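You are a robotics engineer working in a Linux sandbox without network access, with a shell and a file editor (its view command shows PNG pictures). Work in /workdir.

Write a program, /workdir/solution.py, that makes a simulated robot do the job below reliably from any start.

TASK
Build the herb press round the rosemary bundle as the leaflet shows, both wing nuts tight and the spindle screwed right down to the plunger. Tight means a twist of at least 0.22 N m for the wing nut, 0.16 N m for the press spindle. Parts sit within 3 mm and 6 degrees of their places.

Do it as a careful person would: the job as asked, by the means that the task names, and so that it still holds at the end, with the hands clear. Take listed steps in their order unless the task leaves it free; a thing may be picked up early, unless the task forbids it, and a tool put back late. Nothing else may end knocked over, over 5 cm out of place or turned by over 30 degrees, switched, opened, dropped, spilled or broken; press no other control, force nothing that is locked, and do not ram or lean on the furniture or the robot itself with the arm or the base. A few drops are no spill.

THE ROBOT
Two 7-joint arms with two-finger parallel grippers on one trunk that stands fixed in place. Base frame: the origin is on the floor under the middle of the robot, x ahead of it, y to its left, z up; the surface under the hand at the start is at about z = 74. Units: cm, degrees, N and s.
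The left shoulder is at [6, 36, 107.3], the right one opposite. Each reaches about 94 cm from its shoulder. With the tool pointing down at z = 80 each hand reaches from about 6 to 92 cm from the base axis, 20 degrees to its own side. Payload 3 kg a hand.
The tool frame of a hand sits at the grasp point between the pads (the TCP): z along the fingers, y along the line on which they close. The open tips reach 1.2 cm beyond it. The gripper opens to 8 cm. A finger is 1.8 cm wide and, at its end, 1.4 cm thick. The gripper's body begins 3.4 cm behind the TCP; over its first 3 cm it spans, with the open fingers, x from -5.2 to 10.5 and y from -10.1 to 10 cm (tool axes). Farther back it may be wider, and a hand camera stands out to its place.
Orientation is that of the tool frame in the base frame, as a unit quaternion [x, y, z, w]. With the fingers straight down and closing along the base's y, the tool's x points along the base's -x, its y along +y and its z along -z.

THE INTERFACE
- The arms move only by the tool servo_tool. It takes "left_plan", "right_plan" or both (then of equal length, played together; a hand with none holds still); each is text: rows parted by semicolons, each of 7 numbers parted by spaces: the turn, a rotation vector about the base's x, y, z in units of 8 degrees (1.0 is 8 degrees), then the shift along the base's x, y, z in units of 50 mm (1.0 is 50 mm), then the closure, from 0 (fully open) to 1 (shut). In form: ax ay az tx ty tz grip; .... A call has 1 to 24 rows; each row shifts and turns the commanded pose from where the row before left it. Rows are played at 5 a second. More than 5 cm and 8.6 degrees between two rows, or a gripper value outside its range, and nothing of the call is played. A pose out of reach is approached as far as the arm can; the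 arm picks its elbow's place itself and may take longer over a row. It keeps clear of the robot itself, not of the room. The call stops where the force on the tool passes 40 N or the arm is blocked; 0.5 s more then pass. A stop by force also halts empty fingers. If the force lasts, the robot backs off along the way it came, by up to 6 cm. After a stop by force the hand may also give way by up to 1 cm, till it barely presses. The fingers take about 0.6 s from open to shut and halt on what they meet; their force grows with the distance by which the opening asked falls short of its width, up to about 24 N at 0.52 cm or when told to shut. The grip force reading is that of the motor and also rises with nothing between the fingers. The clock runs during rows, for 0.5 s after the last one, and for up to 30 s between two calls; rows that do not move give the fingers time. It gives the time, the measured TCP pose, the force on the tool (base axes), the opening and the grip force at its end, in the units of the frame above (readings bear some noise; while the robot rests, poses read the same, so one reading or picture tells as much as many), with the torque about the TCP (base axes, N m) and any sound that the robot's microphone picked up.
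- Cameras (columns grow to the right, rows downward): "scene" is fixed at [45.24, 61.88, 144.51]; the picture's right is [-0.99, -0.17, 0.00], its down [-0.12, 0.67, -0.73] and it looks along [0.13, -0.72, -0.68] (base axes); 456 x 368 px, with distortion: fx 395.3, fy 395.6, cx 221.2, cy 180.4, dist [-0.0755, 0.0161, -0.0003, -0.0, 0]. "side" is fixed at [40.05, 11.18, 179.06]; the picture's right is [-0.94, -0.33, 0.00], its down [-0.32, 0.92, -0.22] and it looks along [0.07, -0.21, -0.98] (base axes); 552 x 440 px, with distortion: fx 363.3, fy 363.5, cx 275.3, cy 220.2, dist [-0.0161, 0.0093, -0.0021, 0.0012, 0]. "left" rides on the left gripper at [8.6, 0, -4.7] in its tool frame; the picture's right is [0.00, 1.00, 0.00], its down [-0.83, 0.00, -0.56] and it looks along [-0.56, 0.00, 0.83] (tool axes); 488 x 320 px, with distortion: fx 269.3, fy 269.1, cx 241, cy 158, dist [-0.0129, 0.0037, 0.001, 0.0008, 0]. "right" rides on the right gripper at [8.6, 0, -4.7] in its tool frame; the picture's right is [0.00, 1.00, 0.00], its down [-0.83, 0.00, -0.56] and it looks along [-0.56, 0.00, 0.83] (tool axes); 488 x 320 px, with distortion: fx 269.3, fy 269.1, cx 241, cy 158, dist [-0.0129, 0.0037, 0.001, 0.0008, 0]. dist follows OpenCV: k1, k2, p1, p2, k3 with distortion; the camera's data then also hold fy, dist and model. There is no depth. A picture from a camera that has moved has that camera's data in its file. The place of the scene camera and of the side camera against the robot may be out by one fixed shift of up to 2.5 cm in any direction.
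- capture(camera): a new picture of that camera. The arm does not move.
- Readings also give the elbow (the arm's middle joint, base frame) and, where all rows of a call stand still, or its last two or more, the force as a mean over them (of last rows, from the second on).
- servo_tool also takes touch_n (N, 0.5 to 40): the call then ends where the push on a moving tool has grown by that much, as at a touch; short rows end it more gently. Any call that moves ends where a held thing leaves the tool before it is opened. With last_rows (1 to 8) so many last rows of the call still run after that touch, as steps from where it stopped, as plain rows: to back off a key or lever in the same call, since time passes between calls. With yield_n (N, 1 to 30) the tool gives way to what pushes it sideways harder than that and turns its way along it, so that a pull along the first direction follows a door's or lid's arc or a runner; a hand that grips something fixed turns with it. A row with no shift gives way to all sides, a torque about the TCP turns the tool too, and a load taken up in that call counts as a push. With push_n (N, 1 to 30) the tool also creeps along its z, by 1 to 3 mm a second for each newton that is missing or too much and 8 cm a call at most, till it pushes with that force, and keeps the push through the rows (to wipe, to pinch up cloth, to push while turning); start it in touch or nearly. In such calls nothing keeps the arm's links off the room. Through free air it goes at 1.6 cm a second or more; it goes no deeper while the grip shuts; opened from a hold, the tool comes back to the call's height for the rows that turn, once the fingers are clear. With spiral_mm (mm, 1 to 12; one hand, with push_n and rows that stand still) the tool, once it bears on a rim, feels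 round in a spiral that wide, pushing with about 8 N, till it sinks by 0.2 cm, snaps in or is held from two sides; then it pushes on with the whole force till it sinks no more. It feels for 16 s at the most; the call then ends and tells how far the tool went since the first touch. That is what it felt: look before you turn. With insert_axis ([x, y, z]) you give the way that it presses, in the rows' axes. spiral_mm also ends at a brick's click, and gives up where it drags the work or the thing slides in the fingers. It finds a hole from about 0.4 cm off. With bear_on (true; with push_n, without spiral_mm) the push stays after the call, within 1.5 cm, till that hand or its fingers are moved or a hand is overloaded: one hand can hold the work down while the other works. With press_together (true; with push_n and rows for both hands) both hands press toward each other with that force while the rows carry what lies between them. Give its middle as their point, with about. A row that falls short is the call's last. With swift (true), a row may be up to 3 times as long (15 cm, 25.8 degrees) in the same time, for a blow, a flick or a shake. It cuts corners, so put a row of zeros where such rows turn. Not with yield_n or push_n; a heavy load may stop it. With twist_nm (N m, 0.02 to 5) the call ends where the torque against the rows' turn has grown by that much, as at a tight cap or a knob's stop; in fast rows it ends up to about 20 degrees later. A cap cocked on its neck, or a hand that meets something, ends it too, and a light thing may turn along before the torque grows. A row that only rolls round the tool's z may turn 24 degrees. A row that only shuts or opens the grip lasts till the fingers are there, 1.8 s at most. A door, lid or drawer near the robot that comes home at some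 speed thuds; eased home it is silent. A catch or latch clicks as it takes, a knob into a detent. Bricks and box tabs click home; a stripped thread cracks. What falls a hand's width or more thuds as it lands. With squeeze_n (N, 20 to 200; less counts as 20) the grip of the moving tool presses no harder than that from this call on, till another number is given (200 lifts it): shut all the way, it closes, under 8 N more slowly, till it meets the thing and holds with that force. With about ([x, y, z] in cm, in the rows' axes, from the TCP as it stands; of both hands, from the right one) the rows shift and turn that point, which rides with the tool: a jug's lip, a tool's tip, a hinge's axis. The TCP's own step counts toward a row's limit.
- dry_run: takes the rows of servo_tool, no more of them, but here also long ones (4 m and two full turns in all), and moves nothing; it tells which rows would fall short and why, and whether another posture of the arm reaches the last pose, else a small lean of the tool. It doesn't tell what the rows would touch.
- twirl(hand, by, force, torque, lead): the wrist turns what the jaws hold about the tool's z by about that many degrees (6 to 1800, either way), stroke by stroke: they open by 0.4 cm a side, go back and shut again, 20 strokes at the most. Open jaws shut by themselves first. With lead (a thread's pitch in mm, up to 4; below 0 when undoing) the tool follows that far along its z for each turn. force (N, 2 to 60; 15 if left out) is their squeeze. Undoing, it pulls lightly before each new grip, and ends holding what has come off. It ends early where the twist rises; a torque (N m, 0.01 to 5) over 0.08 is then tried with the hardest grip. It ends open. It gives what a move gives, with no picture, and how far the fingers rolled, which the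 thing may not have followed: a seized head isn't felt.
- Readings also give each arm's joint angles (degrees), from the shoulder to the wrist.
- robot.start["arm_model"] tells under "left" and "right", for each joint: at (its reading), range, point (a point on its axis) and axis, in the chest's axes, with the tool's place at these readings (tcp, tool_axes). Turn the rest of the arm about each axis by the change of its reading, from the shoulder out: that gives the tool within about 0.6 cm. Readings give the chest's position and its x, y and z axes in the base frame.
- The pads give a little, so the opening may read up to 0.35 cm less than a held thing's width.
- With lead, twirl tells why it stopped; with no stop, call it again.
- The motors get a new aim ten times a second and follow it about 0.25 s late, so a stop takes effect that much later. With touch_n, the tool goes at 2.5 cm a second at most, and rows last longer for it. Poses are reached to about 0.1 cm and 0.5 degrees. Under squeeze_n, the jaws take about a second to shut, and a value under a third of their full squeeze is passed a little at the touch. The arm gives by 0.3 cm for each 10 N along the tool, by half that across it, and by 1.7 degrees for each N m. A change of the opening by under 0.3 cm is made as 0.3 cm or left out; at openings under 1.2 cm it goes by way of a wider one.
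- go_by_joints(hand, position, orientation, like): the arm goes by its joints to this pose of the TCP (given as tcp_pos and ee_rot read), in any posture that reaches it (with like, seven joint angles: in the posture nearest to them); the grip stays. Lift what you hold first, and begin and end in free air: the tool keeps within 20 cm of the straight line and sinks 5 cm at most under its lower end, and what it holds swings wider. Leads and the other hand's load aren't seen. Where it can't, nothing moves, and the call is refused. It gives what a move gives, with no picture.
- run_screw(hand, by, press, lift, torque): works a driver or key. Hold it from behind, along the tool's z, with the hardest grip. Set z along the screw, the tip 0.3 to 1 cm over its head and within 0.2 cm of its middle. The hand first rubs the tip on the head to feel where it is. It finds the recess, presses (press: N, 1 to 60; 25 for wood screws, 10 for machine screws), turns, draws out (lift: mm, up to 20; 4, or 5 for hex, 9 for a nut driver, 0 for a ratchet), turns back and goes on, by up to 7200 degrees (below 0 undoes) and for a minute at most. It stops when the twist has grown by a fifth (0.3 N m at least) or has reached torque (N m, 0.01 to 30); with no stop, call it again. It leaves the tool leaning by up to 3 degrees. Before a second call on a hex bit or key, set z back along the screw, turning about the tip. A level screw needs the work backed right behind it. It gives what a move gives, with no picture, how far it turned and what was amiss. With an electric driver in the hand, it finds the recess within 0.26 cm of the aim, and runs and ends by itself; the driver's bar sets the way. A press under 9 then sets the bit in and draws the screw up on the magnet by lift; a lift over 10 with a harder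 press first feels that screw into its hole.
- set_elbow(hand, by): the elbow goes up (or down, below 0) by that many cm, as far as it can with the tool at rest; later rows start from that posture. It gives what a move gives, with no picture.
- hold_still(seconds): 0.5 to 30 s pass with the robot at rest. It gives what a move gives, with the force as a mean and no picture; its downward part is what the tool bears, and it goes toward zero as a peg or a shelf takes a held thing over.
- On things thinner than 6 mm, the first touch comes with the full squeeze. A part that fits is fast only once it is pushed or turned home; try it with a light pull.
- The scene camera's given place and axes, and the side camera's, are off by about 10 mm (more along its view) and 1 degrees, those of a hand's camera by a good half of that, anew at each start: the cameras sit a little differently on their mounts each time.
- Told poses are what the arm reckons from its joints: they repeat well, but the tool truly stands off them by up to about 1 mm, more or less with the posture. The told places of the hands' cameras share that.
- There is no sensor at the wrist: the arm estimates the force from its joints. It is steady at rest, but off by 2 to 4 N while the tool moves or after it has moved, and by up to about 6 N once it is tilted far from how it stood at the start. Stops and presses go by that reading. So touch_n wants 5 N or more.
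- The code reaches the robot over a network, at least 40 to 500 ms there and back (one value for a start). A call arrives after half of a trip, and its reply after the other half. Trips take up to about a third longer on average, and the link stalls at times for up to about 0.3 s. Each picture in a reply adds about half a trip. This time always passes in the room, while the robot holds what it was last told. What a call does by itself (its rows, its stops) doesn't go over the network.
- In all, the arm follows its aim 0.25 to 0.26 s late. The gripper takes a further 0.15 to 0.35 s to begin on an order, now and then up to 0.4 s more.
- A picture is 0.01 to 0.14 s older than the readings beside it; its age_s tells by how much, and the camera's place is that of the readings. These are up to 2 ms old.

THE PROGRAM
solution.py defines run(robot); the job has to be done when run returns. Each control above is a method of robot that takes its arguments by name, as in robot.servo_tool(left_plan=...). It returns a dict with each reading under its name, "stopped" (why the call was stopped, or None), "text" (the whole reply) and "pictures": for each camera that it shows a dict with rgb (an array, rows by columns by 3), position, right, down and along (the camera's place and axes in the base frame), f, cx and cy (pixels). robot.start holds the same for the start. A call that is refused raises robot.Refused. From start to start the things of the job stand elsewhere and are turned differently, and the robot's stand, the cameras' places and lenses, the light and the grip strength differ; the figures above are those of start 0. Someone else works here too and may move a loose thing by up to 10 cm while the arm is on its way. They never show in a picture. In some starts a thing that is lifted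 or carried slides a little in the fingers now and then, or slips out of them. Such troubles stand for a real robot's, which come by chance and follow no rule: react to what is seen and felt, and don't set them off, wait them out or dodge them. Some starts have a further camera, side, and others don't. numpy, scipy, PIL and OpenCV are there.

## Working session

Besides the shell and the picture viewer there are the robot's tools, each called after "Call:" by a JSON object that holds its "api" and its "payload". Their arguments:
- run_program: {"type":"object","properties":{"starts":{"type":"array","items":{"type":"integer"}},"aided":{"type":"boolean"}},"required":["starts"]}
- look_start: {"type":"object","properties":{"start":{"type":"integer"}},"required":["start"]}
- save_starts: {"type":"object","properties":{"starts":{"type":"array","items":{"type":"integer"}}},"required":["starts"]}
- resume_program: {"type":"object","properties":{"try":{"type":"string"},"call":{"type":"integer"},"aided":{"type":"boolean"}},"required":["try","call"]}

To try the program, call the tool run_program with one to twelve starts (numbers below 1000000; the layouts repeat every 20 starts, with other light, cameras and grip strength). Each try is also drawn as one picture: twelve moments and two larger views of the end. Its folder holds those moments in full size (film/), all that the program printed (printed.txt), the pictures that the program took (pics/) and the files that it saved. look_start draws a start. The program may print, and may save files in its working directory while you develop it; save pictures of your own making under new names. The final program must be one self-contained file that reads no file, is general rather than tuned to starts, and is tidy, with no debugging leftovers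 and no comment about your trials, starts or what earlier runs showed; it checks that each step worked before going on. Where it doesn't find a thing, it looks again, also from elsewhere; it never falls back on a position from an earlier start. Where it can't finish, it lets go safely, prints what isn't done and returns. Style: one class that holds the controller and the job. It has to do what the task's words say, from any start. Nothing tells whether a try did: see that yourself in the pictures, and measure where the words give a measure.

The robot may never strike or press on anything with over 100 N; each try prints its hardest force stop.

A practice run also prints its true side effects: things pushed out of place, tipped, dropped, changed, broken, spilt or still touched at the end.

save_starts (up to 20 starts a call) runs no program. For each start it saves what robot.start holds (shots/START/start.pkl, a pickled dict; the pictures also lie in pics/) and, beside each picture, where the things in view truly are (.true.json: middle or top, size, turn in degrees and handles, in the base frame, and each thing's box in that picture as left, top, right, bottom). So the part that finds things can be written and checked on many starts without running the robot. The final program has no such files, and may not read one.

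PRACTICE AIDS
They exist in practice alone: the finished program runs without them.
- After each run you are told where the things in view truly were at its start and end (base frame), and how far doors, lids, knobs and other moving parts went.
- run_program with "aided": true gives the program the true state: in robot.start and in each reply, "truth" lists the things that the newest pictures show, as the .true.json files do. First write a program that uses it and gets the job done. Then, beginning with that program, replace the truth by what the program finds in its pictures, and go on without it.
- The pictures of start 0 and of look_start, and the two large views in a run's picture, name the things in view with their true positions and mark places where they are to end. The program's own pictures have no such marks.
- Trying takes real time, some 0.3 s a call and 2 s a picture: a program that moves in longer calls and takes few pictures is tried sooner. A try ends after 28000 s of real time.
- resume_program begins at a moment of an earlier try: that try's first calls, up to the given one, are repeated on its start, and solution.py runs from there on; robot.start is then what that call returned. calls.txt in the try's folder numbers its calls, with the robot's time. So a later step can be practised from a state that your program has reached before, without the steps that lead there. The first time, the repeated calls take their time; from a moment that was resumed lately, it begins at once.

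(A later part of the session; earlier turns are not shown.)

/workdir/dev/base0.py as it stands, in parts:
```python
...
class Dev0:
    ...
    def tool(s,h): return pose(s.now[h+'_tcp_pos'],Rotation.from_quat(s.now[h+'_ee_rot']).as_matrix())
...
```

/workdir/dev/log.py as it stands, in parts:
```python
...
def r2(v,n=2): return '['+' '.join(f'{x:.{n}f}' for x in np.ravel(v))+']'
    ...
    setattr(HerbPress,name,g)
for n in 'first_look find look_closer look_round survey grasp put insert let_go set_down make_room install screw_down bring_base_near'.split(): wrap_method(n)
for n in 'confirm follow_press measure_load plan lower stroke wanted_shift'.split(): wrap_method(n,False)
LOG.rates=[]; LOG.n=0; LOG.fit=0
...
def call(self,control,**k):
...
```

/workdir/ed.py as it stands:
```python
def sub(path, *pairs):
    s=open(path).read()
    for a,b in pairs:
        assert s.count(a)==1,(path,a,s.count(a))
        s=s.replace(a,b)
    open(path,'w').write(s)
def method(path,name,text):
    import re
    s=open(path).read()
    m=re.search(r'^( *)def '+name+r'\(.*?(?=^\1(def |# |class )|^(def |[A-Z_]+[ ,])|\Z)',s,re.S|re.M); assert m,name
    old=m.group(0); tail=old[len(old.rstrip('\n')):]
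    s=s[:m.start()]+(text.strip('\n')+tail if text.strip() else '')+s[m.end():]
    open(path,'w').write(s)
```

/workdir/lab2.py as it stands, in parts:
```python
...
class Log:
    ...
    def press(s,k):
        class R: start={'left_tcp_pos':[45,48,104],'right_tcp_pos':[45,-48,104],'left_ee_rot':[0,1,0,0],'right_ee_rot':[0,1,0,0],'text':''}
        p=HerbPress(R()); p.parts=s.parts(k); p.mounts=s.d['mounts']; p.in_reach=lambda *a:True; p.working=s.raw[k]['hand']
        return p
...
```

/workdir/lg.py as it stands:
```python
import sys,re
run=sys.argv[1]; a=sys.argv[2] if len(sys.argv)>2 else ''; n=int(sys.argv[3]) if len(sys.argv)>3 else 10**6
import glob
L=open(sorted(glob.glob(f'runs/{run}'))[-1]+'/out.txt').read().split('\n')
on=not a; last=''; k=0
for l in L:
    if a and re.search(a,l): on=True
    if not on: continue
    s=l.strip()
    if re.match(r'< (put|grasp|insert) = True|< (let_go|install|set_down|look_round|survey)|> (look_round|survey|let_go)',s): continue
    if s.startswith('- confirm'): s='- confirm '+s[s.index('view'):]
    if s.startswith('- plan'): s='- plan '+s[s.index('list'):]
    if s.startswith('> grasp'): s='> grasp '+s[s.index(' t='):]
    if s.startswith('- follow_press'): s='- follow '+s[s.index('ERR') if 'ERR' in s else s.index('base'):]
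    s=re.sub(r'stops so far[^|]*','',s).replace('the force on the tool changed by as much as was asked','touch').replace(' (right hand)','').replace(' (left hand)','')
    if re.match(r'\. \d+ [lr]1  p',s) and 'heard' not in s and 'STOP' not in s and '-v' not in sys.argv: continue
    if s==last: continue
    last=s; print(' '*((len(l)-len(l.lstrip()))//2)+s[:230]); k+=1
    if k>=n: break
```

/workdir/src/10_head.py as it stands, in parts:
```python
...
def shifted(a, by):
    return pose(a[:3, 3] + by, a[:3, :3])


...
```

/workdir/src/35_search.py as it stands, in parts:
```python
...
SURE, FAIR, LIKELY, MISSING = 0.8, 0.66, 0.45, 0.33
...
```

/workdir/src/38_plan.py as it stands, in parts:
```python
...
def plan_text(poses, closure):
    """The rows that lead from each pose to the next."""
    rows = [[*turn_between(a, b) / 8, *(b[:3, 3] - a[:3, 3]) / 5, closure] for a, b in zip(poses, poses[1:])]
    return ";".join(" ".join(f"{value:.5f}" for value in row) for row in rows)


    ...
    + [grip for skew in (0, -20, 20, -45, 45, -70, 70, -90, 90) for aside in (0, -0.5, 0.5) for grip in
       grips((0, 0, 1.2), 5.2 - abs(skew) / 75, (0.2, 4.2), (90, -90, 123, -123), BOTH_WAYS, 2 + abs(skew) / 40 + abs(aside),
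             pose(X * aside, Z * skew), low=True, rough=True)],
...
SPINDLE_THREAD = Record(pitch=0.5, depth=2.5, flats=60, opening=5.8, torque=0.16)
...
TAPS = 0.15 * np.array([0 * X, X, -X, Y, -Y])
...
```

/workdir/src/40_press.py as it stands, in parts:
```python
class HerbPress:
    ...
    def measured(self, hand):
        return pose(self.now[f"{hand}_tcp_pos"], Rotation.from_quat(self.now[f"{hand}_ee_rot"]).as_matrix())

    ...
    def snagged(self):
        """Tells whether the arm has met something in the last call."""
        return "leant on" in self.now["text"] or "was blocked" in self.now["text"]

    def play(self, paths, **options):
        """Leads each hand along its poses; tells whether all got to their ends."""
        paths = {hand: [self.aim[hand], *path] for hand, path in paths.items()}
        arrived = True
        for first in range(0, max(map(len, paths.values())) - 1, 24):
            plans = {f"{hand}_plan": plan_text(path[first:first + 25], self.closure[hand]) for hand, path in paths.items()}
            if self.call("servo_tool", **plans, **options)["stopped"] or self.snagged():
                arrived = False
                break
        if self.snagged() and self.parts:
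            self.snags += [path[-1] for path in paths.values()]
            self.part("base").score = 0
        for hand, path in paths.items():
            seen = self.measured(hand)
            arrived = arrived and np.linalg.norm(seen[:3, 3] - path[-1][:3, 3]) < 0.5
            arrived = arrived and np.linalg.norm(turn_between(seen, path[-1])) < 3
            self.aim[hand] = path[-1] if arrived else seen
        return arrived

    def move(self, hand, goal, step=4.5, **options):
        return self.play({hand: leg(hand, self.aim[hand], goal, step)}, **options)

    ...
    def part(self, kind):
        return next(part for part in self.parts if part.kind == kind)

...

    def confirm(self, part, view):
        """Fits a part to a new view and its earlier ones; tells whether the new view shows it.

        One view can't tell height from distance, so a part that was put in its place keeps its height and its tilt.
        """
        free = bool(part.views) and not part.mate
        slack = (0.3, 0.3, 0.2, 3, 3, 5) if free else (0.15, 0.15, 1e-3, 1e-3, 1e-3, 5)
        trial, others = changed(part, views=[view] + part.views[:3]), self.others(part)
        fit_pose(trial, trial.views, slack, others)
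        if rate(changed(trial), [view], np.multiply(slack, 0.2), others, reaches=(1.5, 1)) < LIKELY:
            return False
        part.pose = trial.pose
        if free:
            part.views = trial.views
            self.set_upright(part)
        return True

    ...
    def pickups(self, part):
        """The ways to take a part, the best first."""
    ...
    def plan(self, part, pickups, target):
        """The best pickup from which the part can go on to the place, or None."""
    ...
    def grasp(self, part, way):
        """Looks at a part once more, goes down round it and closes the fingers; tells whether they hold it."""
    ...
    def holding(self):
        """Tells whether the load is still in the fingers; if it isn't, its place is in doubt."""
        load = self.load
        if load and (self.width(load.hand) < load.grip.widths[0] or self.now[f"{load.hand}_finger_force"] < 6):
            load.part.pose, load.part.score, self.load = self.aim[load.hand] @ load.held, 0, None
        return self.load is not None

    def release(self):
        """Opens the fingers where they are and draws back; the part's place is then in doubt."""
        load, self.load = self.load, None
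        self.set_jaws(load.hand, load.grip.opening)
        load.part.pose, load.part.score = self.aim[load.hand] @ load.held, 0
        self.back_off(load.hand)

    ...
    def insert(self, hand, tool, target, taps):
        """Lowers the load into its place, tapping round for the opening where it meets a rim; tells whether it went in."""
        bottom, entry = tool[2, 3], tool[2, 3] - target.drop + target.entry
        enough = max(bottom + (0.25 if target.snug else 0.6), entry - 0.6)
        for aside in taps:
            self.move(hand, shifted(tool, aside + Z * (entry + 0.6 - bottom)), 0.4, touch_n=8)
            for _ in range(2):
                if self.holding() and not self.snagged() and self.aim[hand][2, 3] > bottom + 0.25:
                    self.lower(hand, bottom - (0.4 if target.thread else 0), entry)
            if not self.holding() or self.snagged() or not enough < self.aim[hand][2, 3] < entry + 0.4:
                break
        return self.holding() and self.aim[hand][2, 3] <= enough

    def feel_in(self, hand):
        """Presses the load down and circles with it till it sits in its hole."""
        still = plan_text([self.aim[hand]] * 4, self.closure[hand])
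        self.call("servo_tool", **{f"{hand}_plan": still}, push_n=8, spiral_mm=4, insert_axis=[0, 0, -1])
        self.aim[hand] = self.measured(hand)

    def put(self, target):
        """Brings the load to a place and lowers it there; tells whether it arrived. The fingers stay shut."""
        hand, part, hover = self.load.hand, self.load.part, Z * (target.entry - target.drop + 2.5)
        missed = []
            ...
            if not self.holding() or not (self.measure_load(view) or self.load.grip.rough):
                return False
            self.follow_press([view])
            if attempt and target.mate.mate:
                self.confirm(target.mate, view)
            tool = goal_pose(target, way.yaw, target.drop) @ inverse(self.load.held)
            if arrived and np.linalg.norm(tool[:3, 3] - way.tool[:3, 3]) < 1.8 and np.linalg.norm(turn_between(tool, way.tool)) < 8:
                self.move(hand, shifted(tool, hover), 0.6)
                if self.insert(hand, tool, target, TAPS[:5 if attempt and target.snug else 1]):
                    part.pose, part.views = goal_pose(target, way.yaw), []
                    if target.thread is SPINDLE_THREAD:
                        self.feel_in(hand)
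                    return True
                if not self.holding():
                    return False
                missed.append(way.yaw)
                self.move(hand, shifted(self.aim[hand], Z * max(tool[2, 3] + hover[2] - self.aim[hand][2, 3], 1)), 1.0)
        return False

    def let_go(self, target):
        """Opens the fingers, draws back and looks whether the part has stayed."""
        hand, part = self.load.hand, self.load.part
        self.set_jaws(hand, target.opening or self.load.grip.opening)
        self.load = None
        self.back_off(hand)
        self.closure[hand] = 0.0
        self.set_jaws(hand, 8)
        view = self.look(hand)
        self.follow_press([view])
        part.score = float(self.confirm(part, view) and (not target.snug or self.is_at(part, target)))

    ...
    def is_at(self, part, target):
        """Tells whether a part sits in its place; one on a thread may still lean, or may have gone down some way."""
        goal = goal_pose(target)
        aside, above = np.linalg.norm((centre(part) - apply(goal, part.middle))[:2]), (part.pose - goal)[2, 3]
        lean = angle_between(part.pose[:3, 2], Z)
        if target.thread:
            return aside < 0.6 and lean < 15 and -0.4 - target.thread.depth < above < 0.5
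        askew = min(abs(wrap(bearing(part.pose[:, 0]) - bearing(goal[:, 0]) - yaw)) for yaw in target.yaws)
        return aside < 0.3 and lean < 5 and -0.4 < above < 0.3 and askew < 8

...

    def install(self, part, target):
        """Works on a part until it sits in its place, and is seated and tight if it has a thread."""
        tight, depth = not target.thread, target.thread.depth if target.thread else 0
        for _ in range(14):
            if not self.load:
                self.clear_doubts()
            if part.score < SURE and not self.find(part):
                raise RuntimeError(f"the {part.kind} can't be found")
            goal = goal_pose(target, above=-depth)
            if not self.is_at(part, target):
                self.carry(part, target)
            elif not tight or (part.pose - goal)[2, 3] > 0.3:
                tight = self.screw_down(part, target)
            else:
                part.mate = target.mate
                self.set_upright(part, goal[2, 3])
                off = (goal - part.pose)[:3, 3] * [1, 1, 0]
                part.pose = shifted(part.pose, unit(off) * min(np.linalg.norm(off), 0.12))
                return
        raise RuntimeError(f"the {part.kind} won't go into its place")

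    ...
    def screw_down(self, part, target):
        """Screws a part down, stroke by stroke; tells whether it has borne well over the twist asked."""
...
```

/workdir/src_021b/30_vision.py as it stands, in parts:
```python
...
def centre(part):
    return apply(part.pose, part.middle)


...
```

```bash
cd /workdir && python lg.py 022_start231 'install bundle' 42 | cut -c1-230; for r in 021_start201 021_start219; do python lg.py $r 'install bundle' 42 | grep -E 'measure_load|confirm|touch_n.: 6' | head -6| cut -c1-230; done
```

```text
> install bundle [69.14 28.74 77.30] tilt 0.0 sc 0.78 ERR [0.04 0.04 0.00] ttilt 0 yaw 107/-15 on tube [0.0 0.0 0.0] t=158.5 n=87 r=586
 > find bundle [69.14 28.74 77.30] tilt 0.0 sc 0.78 ERR [0.04 0.04 0.00] ttilt 0 yaw 107/-15 t=158.5 n=87 r=586
  > look_closer bundle [69.14 28.74 77.30] tilt 0.0 sc 0.78 ERR [0.04 0.04 0.00] ttilt 0 yaw 107/-15 list14 t=158.5 n=87 r=586
   - follow ERR [0.04 0.04 -0.05] ttilt 0 yaw 91/-89 fit 0.78 basescore 0.97
  < look_closer = bundle [69.13 28.75 77.32] tilt 0.2 sc 0.87 ERR [0.03 0.05 0.02] ttilt 0 yaw 106/-15
 < find = True bundle [69.13 28.75 77.32] tilt 0.0 sc 1.00 ERR [0.03 0.05 0.02] ttilt 0 yaw 106/-15
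 - plan list117 = way(l [69.1 28.7 78.7] lean 0 roll 7 str 55 glean 0 at [0.0 0.0 3.9] cost 0.0)
 > grasp  t=167.9 n=95 r=606
  - confirm view31 = True bundle [69.13 28.75 77.34] tilt 0.0 sc 1.00 ERR [0.03 0.05 0.04] ttilt 0 yaw 105/-15 rate 0.89
  . 99 l10 {'touch_n': 9} p=[69.07, 28.8, 78.76] F=[-1.4, -0.9, 1.0] M=0.04 w=6.81 g=0.0 q=[15 106 -17 36 -28]
  . 100 l1 {'squeeze_n': 20} p=[69.09, 28.8, 78.72] F=[-0.7, -0.7, -0.5] M=-0.03 w=4.07 g=18.6 q=[15 106 -17 36 -28]
 . 101 l6 {'touch_n': 15} p=[69.06, 28.75, 84.75] F=[0.2, 0.9, 0.8] M=-0.19 w=4.07 g=18.3 q=[17 108 -14 41 -29]
 - measure_load view32 = True bundle [69.09 28.76 83.33] tilt 0.1 sc 1.00 ERR [-0.01 0.06 0.03] ttilt 0 yaw 105/-15 held [0.00 0.00 3.90] ax [-0.00 0.00 -1.00] x [0.87 0.50 0.00] 1.31 []
 > put on tube [0.0 0.0 0.0] t=182.5 n=102 r=628
  - measure_load view33 = True bundle [63.86 2.83 88.19] tilt 0.2 sc 1.00 ERR [-0.04 0.03 -0.01] ttilt 0 yaw 109/-10 held [0.00 0.00 3.90] ax [-0.00 0.00 -1.00] x [0.87 0.50 0.00] 1.22 []
  - follow ERR [0.04 0.05 -0.05] ttilt 0 yaw 91/-89 fit 0.75 basescore 0.97
  > insert left [63.84 2.85 84.80] on tube [0.0 0.0 0.0] [0.00 0.00 0.00] t=187.1 n=106 r=640
   . 107 l5 {'touch_n': 8} p=[63.84, 2.87, 87.73] F=[-1.4, 2.4, 0.2] M=0.14 w=4.07 g=18.6 q=[23 99 -18 48 0]
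    . 108 l17 {'touch_n': 6} p=[63.84, 2.86, 84.62] F=[-0.1, 0.8, 1.4] M=0.15 w=4.07 g=18.4 q=[21 99 -19 46 1]
   - lower left 84.80 = None left -0.18
  - follow ERR [0.07 0.08 -0.05] ttilt 0 yaw 91/-89 fit 0.68 basescore 0.97
  - confirm view34 = True bundle [63.92 3.19 79.70] tilt 0.0 sc 1.00 ERR [0.02 -0.01 0.00] ttilt 0 yaw 110/-9 rate 1.0
 > find bundle [63.92 3.19 79.70] tilt 0.0 sc 0.00 ERR [0.02 -0.01 0.00] ttilt 0 yaw 110/-9 t=196.6 n=112 r=663
  > look_closer bundle [63.92 3.19 79.70] tilt 0.0 sc 0.00 ERR [0.02 -0.01 0.00] ttilt 0 yaw 110/-9 list14 t=196.6 n=112 r=663
   - follow ERR [0.05 0.06 -0.05] ttilt 0 yaw 91/-89 fit 0.66 basescore 0.97
  < look_closer = bundle [63.93 3.22 79.74] tilt 0.7 sc 0.96 ERR [0.03 0.02 0.04] ttilt 0 yaw 1/-9
 < find = True bundle [63.93 3.20 79.74] tilt 0.0 sc 1.00 ERR [0.03 -0.00 0.04] ttilt 0 yaw 1/-9
 - plan list36 = way(l [63.9 3.2 81.1] lean 0 roll -59 str 58 glean 0 at [0.0 0.0 3.9] cost 0.8)
 > grasp  t=205.4 n=120 r=685
  - confirm view38 = True bundle [63.92 3.21 79.74] tilt 0.0 sc 1.00 ERR [0.02 0.01 0.04] ttilt 0 yaw 1/-9 rate 1.02
  . 125 l9 {'touch_n': 9} p=[63.98, 3.13, 81.1] F=[-0.5, 0.3, 0.4] M=0.07 w=6.81 g=0.0 q=[34 97 -34 46 -84]
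  . 126 l1 {'squeeze_n': 20} p=[63.98, 3.13, 81.11] F=[-0.5, 0.3, 0.3] M=0.07 w=4.92 g=18.6 q=[34 97 -34 46 -84]
 < grasp = False
 > find bundle [63.92 3.21 79.74] tilt 0.0 sc 0.00 ERR [0.02 0.01 0.04] ttilt 0 yaw 1/-9 t=221.8 n=128 r=713
  > look_closer bundle [63.92 3.21 79.74] tilt 0.0 sc 0.00 ERR [0.02 0.01 0.04] ttilt 0 yaw 1/-9 list14 t=221.8 n=128 r=713
   - follow ERR [0.04 0.05 -0.05] ttilt 0 yaw 91/-89 fit 0.65 basescore 0.97
  < look_closer = bundle [63.92 3.32 79.79] tilt 2.9 sc 0.96 ERR [0.02 0.12 0.09] ttilt 0 yaw -3/-9
 < find = True bundle [63.92 3.22 79.76] tilt 0.0 sc 1.00 ERR [0.02 0.02 0.06] ttilt 0 yaw -2/-9
 - plan list36 = way(l [63.9 3.2 81.2] lean 0 roll -48 str 58 glean 0 at [0.0 0.0 3.9] cost 1.6)
 > grasp  t=230.4 n=136 r=733
  - confirm view42 = True bundle [63.92 3.21 79.76] tilt 0.0 sc 1.00 ERR [0.02 0.01 0.06] ttilt 0 yaw -3/-9 rate 0.97
  . 140 l9 {'touch_n': 9} p=[63.98, 3.16, 81.19] F=[-0.2, 0.6, -0.1] M=0.03 w=6.81 g=0.0 q=[34 97 -35 47 -72]
  - confirm view35 = True bundle [70.92 23.87 77.24] tilt 0.0 sc 1.00 ERR [0.02 -0.03 -0.06] ttilt 0 yaw -8/-93 rate 0.82
 - measure_load view36 = True bundle [70.87 23.83 83.27] tilt 0.1 sc 1.00 ERR [-0.03 0.03 -0.03] ttilt 0 yaw -8/-93 held [0.00 -0.00 3.90] ax [0.00 0.00 -1.00] x [-0.71 0.71 0.00] 1.16 []
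  - measure_load view37 = True bundle [58.71 -4.38 88.21] tilt 0.2 sc 1.00 ERR [0.01 0.02 -0.09] ttilt 0 yaw 28/-57 held [0.00 -0.00 3.90] ax [0.00 0.00 -1.00] x [-0.71 0.71 0.00] 1.13 []
    . 122 l17 {'touch_n': 6} p=[58.75, -4.16, 84.68] F=[0.7, 0.6, -0.9] M=-0.04 w=4.11 g=18.9 q=[-10 101 8 43 16]
  - confirm view38 = True bundle [58.87 -3.97 79.70] tilt 0.0 sc 1.00 ERR [-0.03 0.03 -0.00] ttilt 0 yaw 28/-56 rate 1.13
  - confirm view39 = True plunger [59.89 18.60 76.45] tilt 0.0 sc 1.02 ERR [-0.01 0.00 -0.05] ttilt 0 yaw -151/42 rate 1.2
  - confirm view32 = True bundle [66.49 40.61 77.22] tilt 0.0 sc 0.83 ERR [0.09 0.01 -0.08] ttilt 0 yaw -9/-164 rate 0.88
 - measure_load view33 = True bundle [66.55 40.64 83.23] tilt 0.2 sc 0.83 ERR [0.05 0.04 -0.17] ttilt 0 yaw -9/-163 held [0.00 0.00 3.90] ax [-0.00 -0.00 -1.00] x [-0.87 0.50 0.00] 1.09 []
  - measure_load view34 = True bundle [64.28 5.15 88.16] tilt 0.2 sc 0.83 ERR [0.08 -0.05 -0.14] ttilt 0 yaw -23/-177 held [0.00 0.00 3.90] ax [-0.00 -0.00 -1.00] x [-0.87 0.50 0.00] 1.02 []
    . 117 l17 {'touch_n': 6} p=[64.14, 5.2, 84.65] F=[0.0, -0.4, -0.4] M=0.11 w=4.06 g=18.9 q=[23 101 -20 45 -12]
  - confirm view35 = True bundle [64.06 5.43 79.70] tilt 0.0 sc 0.83 ERR [-0.04 0.03 -0.00] ttilt 0 yaw -23/-177 rate 1.0
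  - confirm view36 = True plunger [76.48 30.97 76.49] tilt 0.0 sc 1.21 ERR [0.08 -0.03 -0.01] ttilt 0 yaw -169/42 rate 1.18
```

```bash
cd /workdir && cp -r src src_022 && grep -n -B3 push_n runs/022_start222/calls.txt runs/022_start233/calls.txt runs/022_start215/calls.txt | cut -c1-200; cat > solution.py <<'E'
def run(robot):
    def show(t,r): print(t,r['right_tcp_pos'],r['right_ft_force'],r['right_gripper_width'],r['stopped'])
    show('start',robot.start)
    up=';'.join(['0 0 0 0 0 0.04 1']*4); down=';'.join(['0 0 0 0 0 -0.03 1']*7); still=';'.join(['0 0 0 0 0 0 1']*3)
    show('pull',robot.servo_tool(right_plan=up,touch_n=8))
    show('down',robot.servo_tool(right_plan=down,touch_n=6))
    r=robot.servo_tool(right_plan=still,push_n=8,spiral_mm=4,insert_axis=[0,0,-1]); show('feel',r)
    show('pull',robot.servo_tool(right_plan=up,touch_n=8))
    show('down',robot.servo_tool(right_plan=down,touch_n=6))
E
```

```text
(no output)
```

```bash
cd /workdir && sed -n '420,426p' runs/022_start222/calls.txt | cut -c1-200; sed -n '439,445p' runs/022_start233/calls.txt | cut -c1-200; sed -n '427,433p' runs/022_start215/calls.txt | cut -c1-200;  grep -B3 push_n runs/022_start{222,233,215}/out.txt | cut -c1-200
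```

```text
420 825.1 s capture
421 826.5 s servo_tool
422 828.2 s servo_tool
423 830.3 s servo_tool
424 836.0 s servo_tool
425 837.3 s servo_tool
426 839.1 s servo_tool
439 852.0 s capture
440 853.4 s servo_tool
441 855.1 s servo_tool
442 857.4 s servo_tool
443 874.8 s servo_tool
444 876.5 s servo_tool
445 878.6 s servo_tool
427 789.2 s capture
428 790.2 s servo_tool
429 791.8 s servo_tool
430 793.8 s servo_tool
431 811.0 s servo_tool
432 812.5 s servo_tool
433 814.3 s servo_tool
runs/022_start222/out.txt-        . 423 r9 {'touch_n': 6} p=[58.79, 7.43, 93.12] F=[0.1, 2.2, 0.0] M=-0.07 w=1.04 g=44.4 q=[17 81 -80 100 -46] STOP stopped in row 6 (right hand): the force on the tool
runs/022_start222/out.txt-      - lower right 92.63 = None left 0.49
runs/022_start222/out.txt-    < insert = True 
runs/022_start222/out.txt:    . 424 r3 {'push_n': 8, 'spiral_mm': 4, 'insert_axis': [0, 0, -1]} p=[58.78, 7.43, 93.12] F=[0.9, 3.0, -1.0] M=-0.07 w=1.04 g=43.5 q=[17 82 -80 99 -46] STOP the right tool
--
runs/022_start233/out.txt-        . 442 r9 {'touch_n': 6} p=[54.9, 9.87, 92.82] F=[0.7, -0.9, -0.5] M=0.44 w=1.04 g=42.1 q=[4 94 -78 86 -44] STOP stopped in row 8 (right hand): the force on the tool c
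runs/022_start233/out.txt-      - lower right 92.52 = None left 0.30
runs/022_start233/out.txt-    < insert = True 
runs/022_start233/out.txt:    . 443 r3 {'push_n': 8, 'spiral_mm': 4, 'insert_axis': [0, 0, -1]} p=[54.91, 9.88, 92.81] F=[-1.1, -3.5, 5.6] M=0.32 w=1.04 g=42.2 q=[4 92 -77 86 -45]  the right tool went
--
runs/022_start215/out.txt-        . 430 r9 {'touch_n': 6} p=[62.87, 8.14, 90.77] F=[-1.1, 1.5, 3.0] M=-0.1 w=1.05 g=40.7 q=[16 81 -99 99 -45] STOP stopped in row 7 (right hand): the force on the tool 
runs/022_start215/out.txt-      - lower right 90.39 = None left 0.38
runs/022_start215/out.txt-    < insert = True 
runs/022_start215/out.txt:    . 431 r3 {'push_n': 8, 'spiral_mm': 4, 'insert_axis': [0, 0, -1]} p=[62.85, 8.12, 90.76] F=[5.9, 7.4, 4.0] M=0.04 w=1.05 g=41.0 q=[14 83 -99 97 -44]  the right tool went 
```

Call:
{"api": "resume_program", "payload": {"try": "022_start233", "call": 442, "aided": true}}

```text
start 233: the program ran to its end; ended at 869 s after 5 calls; force stops 0; side effects: press spindle is still touched; picture: runs/023_start233/film.png
truly, at the start (base frame, cm): press base middle [55.3, 9.6, 81.5], turned -129.0 degrees; drip pan middle [50.7, 34.7, 76.4], turned -88.0 degrees; drain disc middle [52.0, 46.3, 75.8], turned -170.0 degrees; sieve tube middle [63.1, 50.5, 77.8], turned -157.0 degrees; rosemary bundle middle [69.4, 41.7, 77.3], turned -138.0 degrees; red plunger middle [68.2, 30.6, 76.5], turned -47.0 degrees; wooden crossbar middle [51.1, -20.0, 75.7], turned 83.0 degrees; black sleeve middle [65.4, -9.0, 80.3], turned -85.0 degrees; black sleeve middle [65.9, -15.9, 80.3], turned -85.0 degrees; wing nut middle [59.1, -9.2, 75.6], turned -26.0 degrees; wing nut middle [60.1, -19.5, 75.6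], turned 21.0 degrees; press spindle middle [69.6, -21.6, 76.4], turned 119.0 degrees; parts board middle [58.4, 41.0, 74.4], turned -88.0 degrees; parts board middle [59.1, -18.5, 76.1], turned -85.0 degrees
truly, at the end (base frame, cm): press base middle [55.3, 9.6, 81.5], turned -129.0 degrees; drip pan middle [55.3, 9.6, 77.2], turned -167.0 degrees; drain disc middle [55.3, 9.6, 77.0], turned -126.0 degrees; sieve tube middle [55.3, 9.7, 80.2], turned 138.0 degrees; rosemary bundle middle [55.2, 9.6, 79.7], turned 173.0 degrees; red plunger middle [55.3, 9.7, 83.9], turned -64.0 degrees; wooden crossbar middle [55.3, 9.6, 87.5], turned 51.0 degrees; black sleeve middle [50.4, 3.5, 81.1], turned -92.0 degrees; black sleeve middle [60.2, 15.7, 81.1], turned -93.0 degrees; wing nut middle [60.2, 15.7, 89.1], turned -63.0 degrees; wing nut middle [50.4, 3.5, 89.1], turned -65.0 degrees; press spindle middle [55.3, 9.6, 92.3], turned -174.0 degrees; parts board middle [58.5, 41.1, 74.4], turned -88.0 degrees; parts board middle [59.1, -18.5, 76.1], turned -85.0 degrees; leaflet middle [90.3, 3.2, 87.3], turned -85.0 degrees
start [54.91, 9.89, 92.82] [0.7, -0.9, -0.5] 1.04 stopped in row 8 (right hand): the force on the tool changed by as much as was asked; the commanded pose now lies on the row's line, as far along as the tool got
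pull [54.91, 9.89, 92.82] [1.2, 0.1, -3.0] 1.04 stopped in row 3 (right hand): the force on the tool changed by as much as was asked; the commanded pose now lies on the row's line, as far along as the tool got
down [54.91, 9.88, 92.82] [1.7, 0.2, -2.0] 1.04 stopped in row 3 (right hand): the force on the tool changed by as much as was asked; the commanded pose now lies on the row's line, as far along as the tool got
feel [54.91, 9.89, 92.82] [1.7, -0.3, 0.1] 1.04 stopped in row 3 (right hand): it sank and bears again, or is held from two sides; the commanded pose is now the measured one
pull [54.91, 9.89, 92.82] [0.6, -1.3, -0.6] 1.04 stopped in row 3 (right hand): the force on the tool changed by as much as was asked; the commanded pose now lies on the row's line, as far along as the tool got
down [54.91, 9.89, 92.82] [1.2, -1.2, -0.1] 1.04 stopped in row 4 (right hand): the force on the tool changed by as much as was asked; the commanded pose now lies on the row's line, as far along as the tool got
```

Call:
{"api": "resume_program", "payload": {"try": "022_start215", "call": 430, "aided": true}}

```text
start 215: the program ran to its end; ended at 816 s after 5 calls; force stops 0; side effects: press spindle is still touched; picture: runs/024_start215/film.png
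truly, at the start (base frame, cm): press base middle [70.5, 7.0, 81.5], turned -127.0 degrees; drip pan middle [61.1, 42.9, 76.4], turned 44.0 degrees; drain disc middle [77.2, 45.0, 75.8], turned 176.0 degrees; sieve tube middle [84.4, 43.8, 77.8], turned -7.0 degrees; rosemary bundle middle [86.2, 36.0, 77.3], turned 174.0 degrees; red plunger middle [87.4, 25.1, 76.5], turned -139.0 degrees; wooden crossbar middle [58.9, -25.3, 75.5], turned 79.0 degrees; black sleeve middle [83.8, -13.5, 80.3], turned -97.0 degrees; black sleeve middle [83.0, -20.4, 80.3], turned -97.0 degrees; wing nut middle [71.6, -13.7, 75.6], turned -180.0 degrees; wing nut middle [66.7, -19.1, 75.6], turned 83.0 degrees; press spindle middle [75.6, -33.8, 76.2], turned -81.0 degrees; parts board middle [75.8, -21.6, 76.1], turned -97.0 degrees; parts board middle [75.9, 37.5, 74.4], turned -93.0 degrees
truly, at the end (base frame, cm): press base middle [63.3, 7.9, 81.5], turned -128.0 degrees; drip pan middle [63.3, 7.9, 77.2], turned -59.0 degrees; drain disc middle [63.3, 7.8, 77.0], turned -119.0 degrees; sieve tube middle [63.3, 7.8, 80.2], turned -83.0 degrees; rosemary bundle middle [63.1, 7.8, 79.7], turned 178.0 degrees; red plunger middle [63.2, 7.9, 83.9], turned -117.0 degrees; wooden crossbar middle [63.3, 7.9, 87.5], turned 53.0 degrees; black sleeve middle [68.0, 14.0, 81.1], turned -97.0 degrees; black sleeve middle [58.5, 1.8, 81.1], turned -90.0 degrees; wing nut middle [68.0, 14.0, 89.1], turned -48.0 degrees; wing nut middle [58.5, 1.7, 89.1], turned 110.0 degrees; press spindle middle [63.3, 7.9, 92.3], turned 129.0 degrees; parts board middle [75.9, 37.5, 74.4], turned -93.0 degrees; parts board middle [75.8, -21.6, 76.1], turned -97.0 degrees; leaflet middle [106.0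, -1.4, 87.3], turned -90.0 degrees
start [62.85, 8.16, 90.79] [-1.1, 1.5, 3.0] 1.05 stopped in row 7 (right hand): the force on the tool changed by as much as was asked; the commanded pose now lies on the row's line, as far along as the tool got
pull [62.86, 8.16, 90.79] [-1.4, 2.0, 2.7] 1.05 stopped in row 4 (right hand): the force on the tool changed by as much as was asked; the commanded pose now lies on the row's line, as far along as the tool got
down [62.85, 8.16, 90.79] [-1.2, 2.1, 3.6] 1.05 stopped in row 3 (right hand): the force on the tool changed by as much as was asked; the commanded pose now lies on the row's line, as far along as the tool got
feel [62.85, 8.16, 90.78] [-5.2, -9.6, 11.8] 1.06 None
pull [62.84, 8.15, 90.78] [-1.3, 2.7, 2.9] 1.05 stopped in row 2 (right hand): the force on the tool changed by as much as was asked; the commanded pose now lies on the row's line, as far along as the tool got
down [62.85, 8.15, 90.78] [-1.0, 2.6, 3.4] 1.05 stopped in row 3 (right hand): the force on the tool changed by as much as was asked; the commanded pose now lies on the row's line, as far along as the tool got
```

```bash
cd /workdir && python - <<'E'
from ed import *
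p='src/40_press.py'
sub(p,
('''        if self.snagged() and self.parts:
            self.snags += [path[-1] for path in paths.values()]
            self.part("base").score = 0
''','''        if self.snagged():
            self.snags += [path[-1] for path in paths.values()]
        if self.parts and (self.snagged() or "passed its limit" in self.now["text"]):
            self.part("base").score = 0
'''),
('''    def confirm(self, part, view):''','''    def confirm(self, part, view, least=LIKELY):'''),
('''reaches=(1.5, 1)) < LIKELY:''','''reaches=(1.5, 1)) < least:'''),
('''        part.score = float(self.confirm(part, view) and (not target.snug or self.is_at(part, target)))''',
 '''        part.score = float(self.confirm(part, view) and self.is_at(part, target) if target.snug else self.confirm(part, view, SURE))'''),
('''        return self.holding() and self.aim[hand][2, 3] <= enough
''','''        if target.thread is SPINDLE_THREAD:
            return self.is_fast(hand) or self.feel_in(hand)
        return self.holding() and (self.aim[hand][2, 3] <= enough or self.is_fast(hand))

    def is_fast(self, hand):
        """Tells by a light pull whether the load is fast where it is."""
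        start = self.aim[hand]
        if self.holding():
            self.move(hand, shifted(start, 0.9 * Z), 0.2, touch_n=10)
        return self.holding() and self.aim[hand][2, 3] < start[2, 3] + 0.4
'''),
('''                    if target.thread is SPINDLE_THREAD:
                        self.feel_in(hand)
''',''),
('''                if self.insert(hand, tool, target, TAPS[:5 if attempt and target.snug else 1]):''',
 '''                tapping = attempt and target.snug and target.thread is not SPINDLE_THREAD
                if self.insert(hand, tool, target, TAPS if tapping else TAPS[:1]):'''),
('''        return aside < 0.3 and lean < 5''','''        return aside < (0.5 if len(part.views) > 1 else 0.3) and lean < 5'''),
('''                tight = self.screw_down(part, target)
            else:
''','''                tight = self.screw_down(part, target)
            elif part.kind != "bundle" or not self.centre_bundle(part):
'''),
('''    def install(self, part, target):''','''    def centre_bundle(self, bundle):
        """Where the bundle has landed off the press's middle, shifts the tube and so the bundle; tells whether that was tried."""
        tube, off = self.part("tube"), (bundle.pose - self.part("base").pose)[:3, 3] * [1, 1, 0]
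        if np.linalg.norm(off) < 0.25 or self.setbacks["centring"] > 1:
            return False
        self.setbacks["centring"] += 1
        way = self.plan(tube, [way for way in self.pickups(tube) if abs(way.grip.lean) < 15], None)
        if way and self.grasp(tube, way):
            self.move(way.hand, shifted(self.aim[way.hand], -0.7 * off), 0.1, touch_n=8)
            self.release()
        tube.score, bundle.score = 1.0, 0
        return True

    def install(self, part, target):'''),
)
method(p,'feel_in','''
    def feel_in(self, hand):
        """Presses the load down and circles with it for its hole; tells whether it is fast in there."""
        if self.holding():
            still = plan_text([self.aim[hand]] * 4, self.closure[hand])
            self.call("servo_tool", **{f"{hand}_plan": still}, push_n=8, spiral_mm=4, insert_axis=[0, 0, -1])
            self.aim[hand] = self.measured(hand)
        return self.is_fast(hand)
''')
sub('src/38_plan.py',('2 + abs(skew) / 40 + abs(aside)','2 + (skew / 25) ** 2 + abs(aside)'))
sub('dev/log.py',("set_down make_room install","set_down make_room centre_bundle install"),("'confirm follow_press","'is_fast confirm follow_press"))
E
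python build.py 'src/*.py' dev/log.py; cat > t59.py <<'E'
from lab2 import *
L=Log('022_start232'); p=L.press(55)
nut=min([q for q in p.parts if q.kind=='nut'],key=lambda q:centre(q)[1])
for w in p.pickups(nut)[:14]: print(w.hand,'cost %.1f'%w.cost,'gc %.1f'%w.grip.cost,w.grip.lean,w.yaw,w.grip.rough,w.grip.opening,r2(w.grip.tool[:3,3]))
L=Log('022_start231'); p=L.press(37); t=p.part('tube'); print(t.mate is not None)
print([(w.hand,w.grip.lean,round(w.cost,1)) for w in p.pickups(t) if abs(w.grip.lean)<15][:5])
E
python t59.py; python t55.py '022_*' 2>&1 | cut -c1-330
```

```text
right cost 5.9 gc 4.4 -90 180 True 4.933333333333334 [0.00 0.00 1.20]
right cost 6.1 gc 4.9 -90 180 True 4.933333333333334 [-0.00 0.00 0.70]
right cost 7.6 gc 7.0 -90 180 True 4.6000000000000005 [0.00 0.00 1.20]
right cost 7.8 gc 4.9 -90 180 True 4.933333333333334 [0.00 0.00 1.70]
right cost 8.0 gc 7.0 -90 180 True 4.6000000000000005 [0.00 0.00 1.20]
right cost 8.2 gc 7.5 -90 180 True 4.6000000000000005 [0.00 0.00 1.70]
right cost 8.3 gc 7.0 90 0 True 4.6000000000000005 [0.00 0.00 1.20]
right cost 8.4 gc 7.5 -90 180 True 4.6000000000000005 [0.00 0.00 1.70]
right cost 8.7 gc 7.5 90 0 True 4.6000000000000005 [-0.00 0.00 1.70]
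right cost 9.5 gc 7.5 -90 180 True 4.6000000000000005 [-0.00 0.00 0.70]
right cost 10.1 gc 7.5 -90 180 True 4.6000000000000005 [-0.00 0.00 0.70]
right cost 10.4 gc 7.5 90 0 True 4.6000000000000005 [0.00 0.00 0.70]
right cost 11.7 gc 11.6 -90 180 True 4.266666666666667 [0.00 0.00 1.20]
right cost 11.9 gc 11.6 -90 180 True 4.266666666666667 [0.00 0.00 1.20]
True
[('left', 0, np.float64(0.1)), ('left', 0, np.float64(0.1)), ('left', 0, np.float64(0.3)), ('right', 0, np.float64(0.4)), ('left', 0, np.float64(0.4))]
022_start205 [0 0] |pan l:0.1>0.2 |dis l:0.0>2.2 |tub l:0.1>0.2 |bun l:0.0>0.1 |plu l:0.1>0.3 |sle r:0.6>0.8 |sle r:0.3>0.8 |cro r:0.2>0.3 |nut r70:2.4>BAR0/2.9 r:0.0>0.3 |nut r:0.0>0.3 |spi r75:3.0>0.6 19s
022_start207 [-6 0] drag 55 1.0 |pan l:0.1>0.2 |dis l:0.0>2.2 |tub l:0.7>0.1 |bun l:0.0>0.1 |plu l:0.1>0.2 |sle r:0.6>0.8 |sle r:0.3>0.9 |cro r:1.2>0.1 |nut r70:3.5>blk1.0 r:0.3>0.3 |nut r-90:1.8>brd0.2 r70:3.1>blk2.1 r:0.3>0.4 |spi rough r-75:4.0>brd2.8 r90:3.3>0.5 23s
022_start215 [-7 0] drag 42 0.9 |pan l:0.1>0.4 |dis l:1.1>2.3 |tub l-12:0.7>0.4 |bun l-12:0.5>0.2 |plu l-12:1.4>0.5 |sle r-12:1.2>0.9 |sle r-12:0.7>0.9 |cro r:1.1>0.1 |nut l70:6.8>BAR0/5.6 l:0.0>0.1 |nut r70:2.7>blk2.9 r:0.3>1.9 |spi r90:4.5>1.0 15s
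022_start209 [0 0] |pan l:0.1>0.3 |dis l:0.0>2.2 |tub l:0.1>0.1 |bun l:0.0>0.1 |plu l:0.1>0.3 |sle r:0.6>0.8 |sle r:0.3>0.8 |cro r:1.1>0.1 |nut r70:2.4>blk0.5 r:0.3>0.3 |nut r70:2.4>blk0.5 r:0.3>0.3 |spi rough r-75:3.9>brd0.2 r75:2.9>0.3 21s
022_start222 [0 0] |pan l:0.1>0.2 |dis l:0.0>2.2 |tub l:0.1>0.1 |bun l:0.0>0.1 |plu l:0.1>0.3 |sle r:0.6>0.9 |sle r:0.3>0.9 |cro r:0.3>0.1 |nut r70:2.7>blk0.4 r:0.3>0.4 |nut r70:2.3>blk0.4 r:0.3>0.4 |spi r75:3.1>0.5 21s
022_start224 [0 0] |pan l:0.1>0.2 |dis l:0.0>2.1 |tub l:0.1>0.2 |bun l:0.0>0.2 |plu l:0.1>0.3 |sle r:0.6>0.8 |sle r:0.3>0.8 |cro r:1.1>0.2 |nut r106:3.1>brd0.1 r70:2.2>blk0.6 r:0.3>0.3 |nut r70:2.3>blk0.4 r:0.3>0.3 |spi r90:4.1>blk2.3 r:0.0>0.0 21s
022_start226 [0 0] |pan l:0.1>0.3 |dis l:0.0>2.4 |tub l:0.1>0.2 |bun l:0.0>0.2 |plu l:0.1>0.3 |sle r:0.6>0.8 |sle r:0.3>0.9 |cro r:1.2>0.3 |nut r70:3.1>blk1.7 r:0.3>0.3 |nut r:0.3>0.4 |spi r75:5.3>blk0.4 r:0.0>0.1 15s
022_start231 [0 0] |pan l:0.1>0.3 |dis l:0.0>2.3 |tub l:0.1>0.2 |bun l:0.0>0.1 |plu l-12:0.8>0.6 |sle r:0.6>0.8 |sle r:0.3>0.8 |cro r:1.2>0.2 |nut r-90:2.8>brd0.5 r70:2.8>blk0.5 r:0.3>0.3 |nut r-90:1.8>brd0.3 r70:2.3>blk0.4 r:0.3>0.4 |spi rough r-75:3.1>brd0.3 r75:3.2>1.1 26s
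022_start232 [-3 3] drag 23 0.9 |pan l:0.4>0.3 |dis l:0.0>2.4 |tub l:0.1>0.3 |bun l:0.0>0.2 |plu l-12:0.7>0.6 |sle r:0.6>0.8 |sle r:0.3>0.8 |cro r:1.1>0.1 |nut rough r-90:5.9>brd0.4 r70:2.1>blk0.4 r:0.3>0.3 |nut r70:3.3>blk0.4 r:0.3>0.3 |spi r90:4.1>2.9 21s
022_start233 [0 0] |pan l:0.1>0.4 |dis l:0.0>2.3 |tub l:0.1>0.1 |bun l:0.0>0.1 |plu l:0.1>0.2 |sle r:0.6>0.9 |sle r:0.3>0.9 |cro r:0.2>0.1 |nut r70:2.5>blk0.4 r:0.3>0.4 |nut r90:1.9>brd0.1 r70:2.3>blk0.4 r:0.3>0.4 |spi r75:3.0>0.4 24s
022_start236 [-1 0] |pan l:0.1>0.2 |dis l:0.0>2.2 |tub l:0.1>0.2 |bun l:0.0>0.1 |plu l-12:0.4>0.6 |sle r:0.6>1.1 |sle r:0.3>0.8 |cro rough r:3.0>brd0.7 rough r:3.7>brd0.3 rough r:3.7>brd0.3 rough r:3.7>brd0.3 rough r:3.7>brd0.3 rough r:3.7>brd0.3 LOOP |nut r70:2.6>blk1.3 r:0.3>0.7 |nut r-90:2.6>brd0.6 r70:2.5>blk1.2 r:0.3>0.3 |s
022_start237 [0 0] |pan l:0.1>0.2 |dis l:0.0>2.3 |tub l:0.1>0.2 |bun l:0.0>0.1 |plu l:0.1>0.3 |sle r:0.6>1.0 |sle r:0.3>0.9 |cro r:1.4>0.1 |nut rough r90:5.4>brd0.0 r70:2.3>blk0.4 r:0.3>0.5 |nut r70:3.1>blk0.4 r:0.3>0.4 |spi r75:2.8>0.7 21s
```

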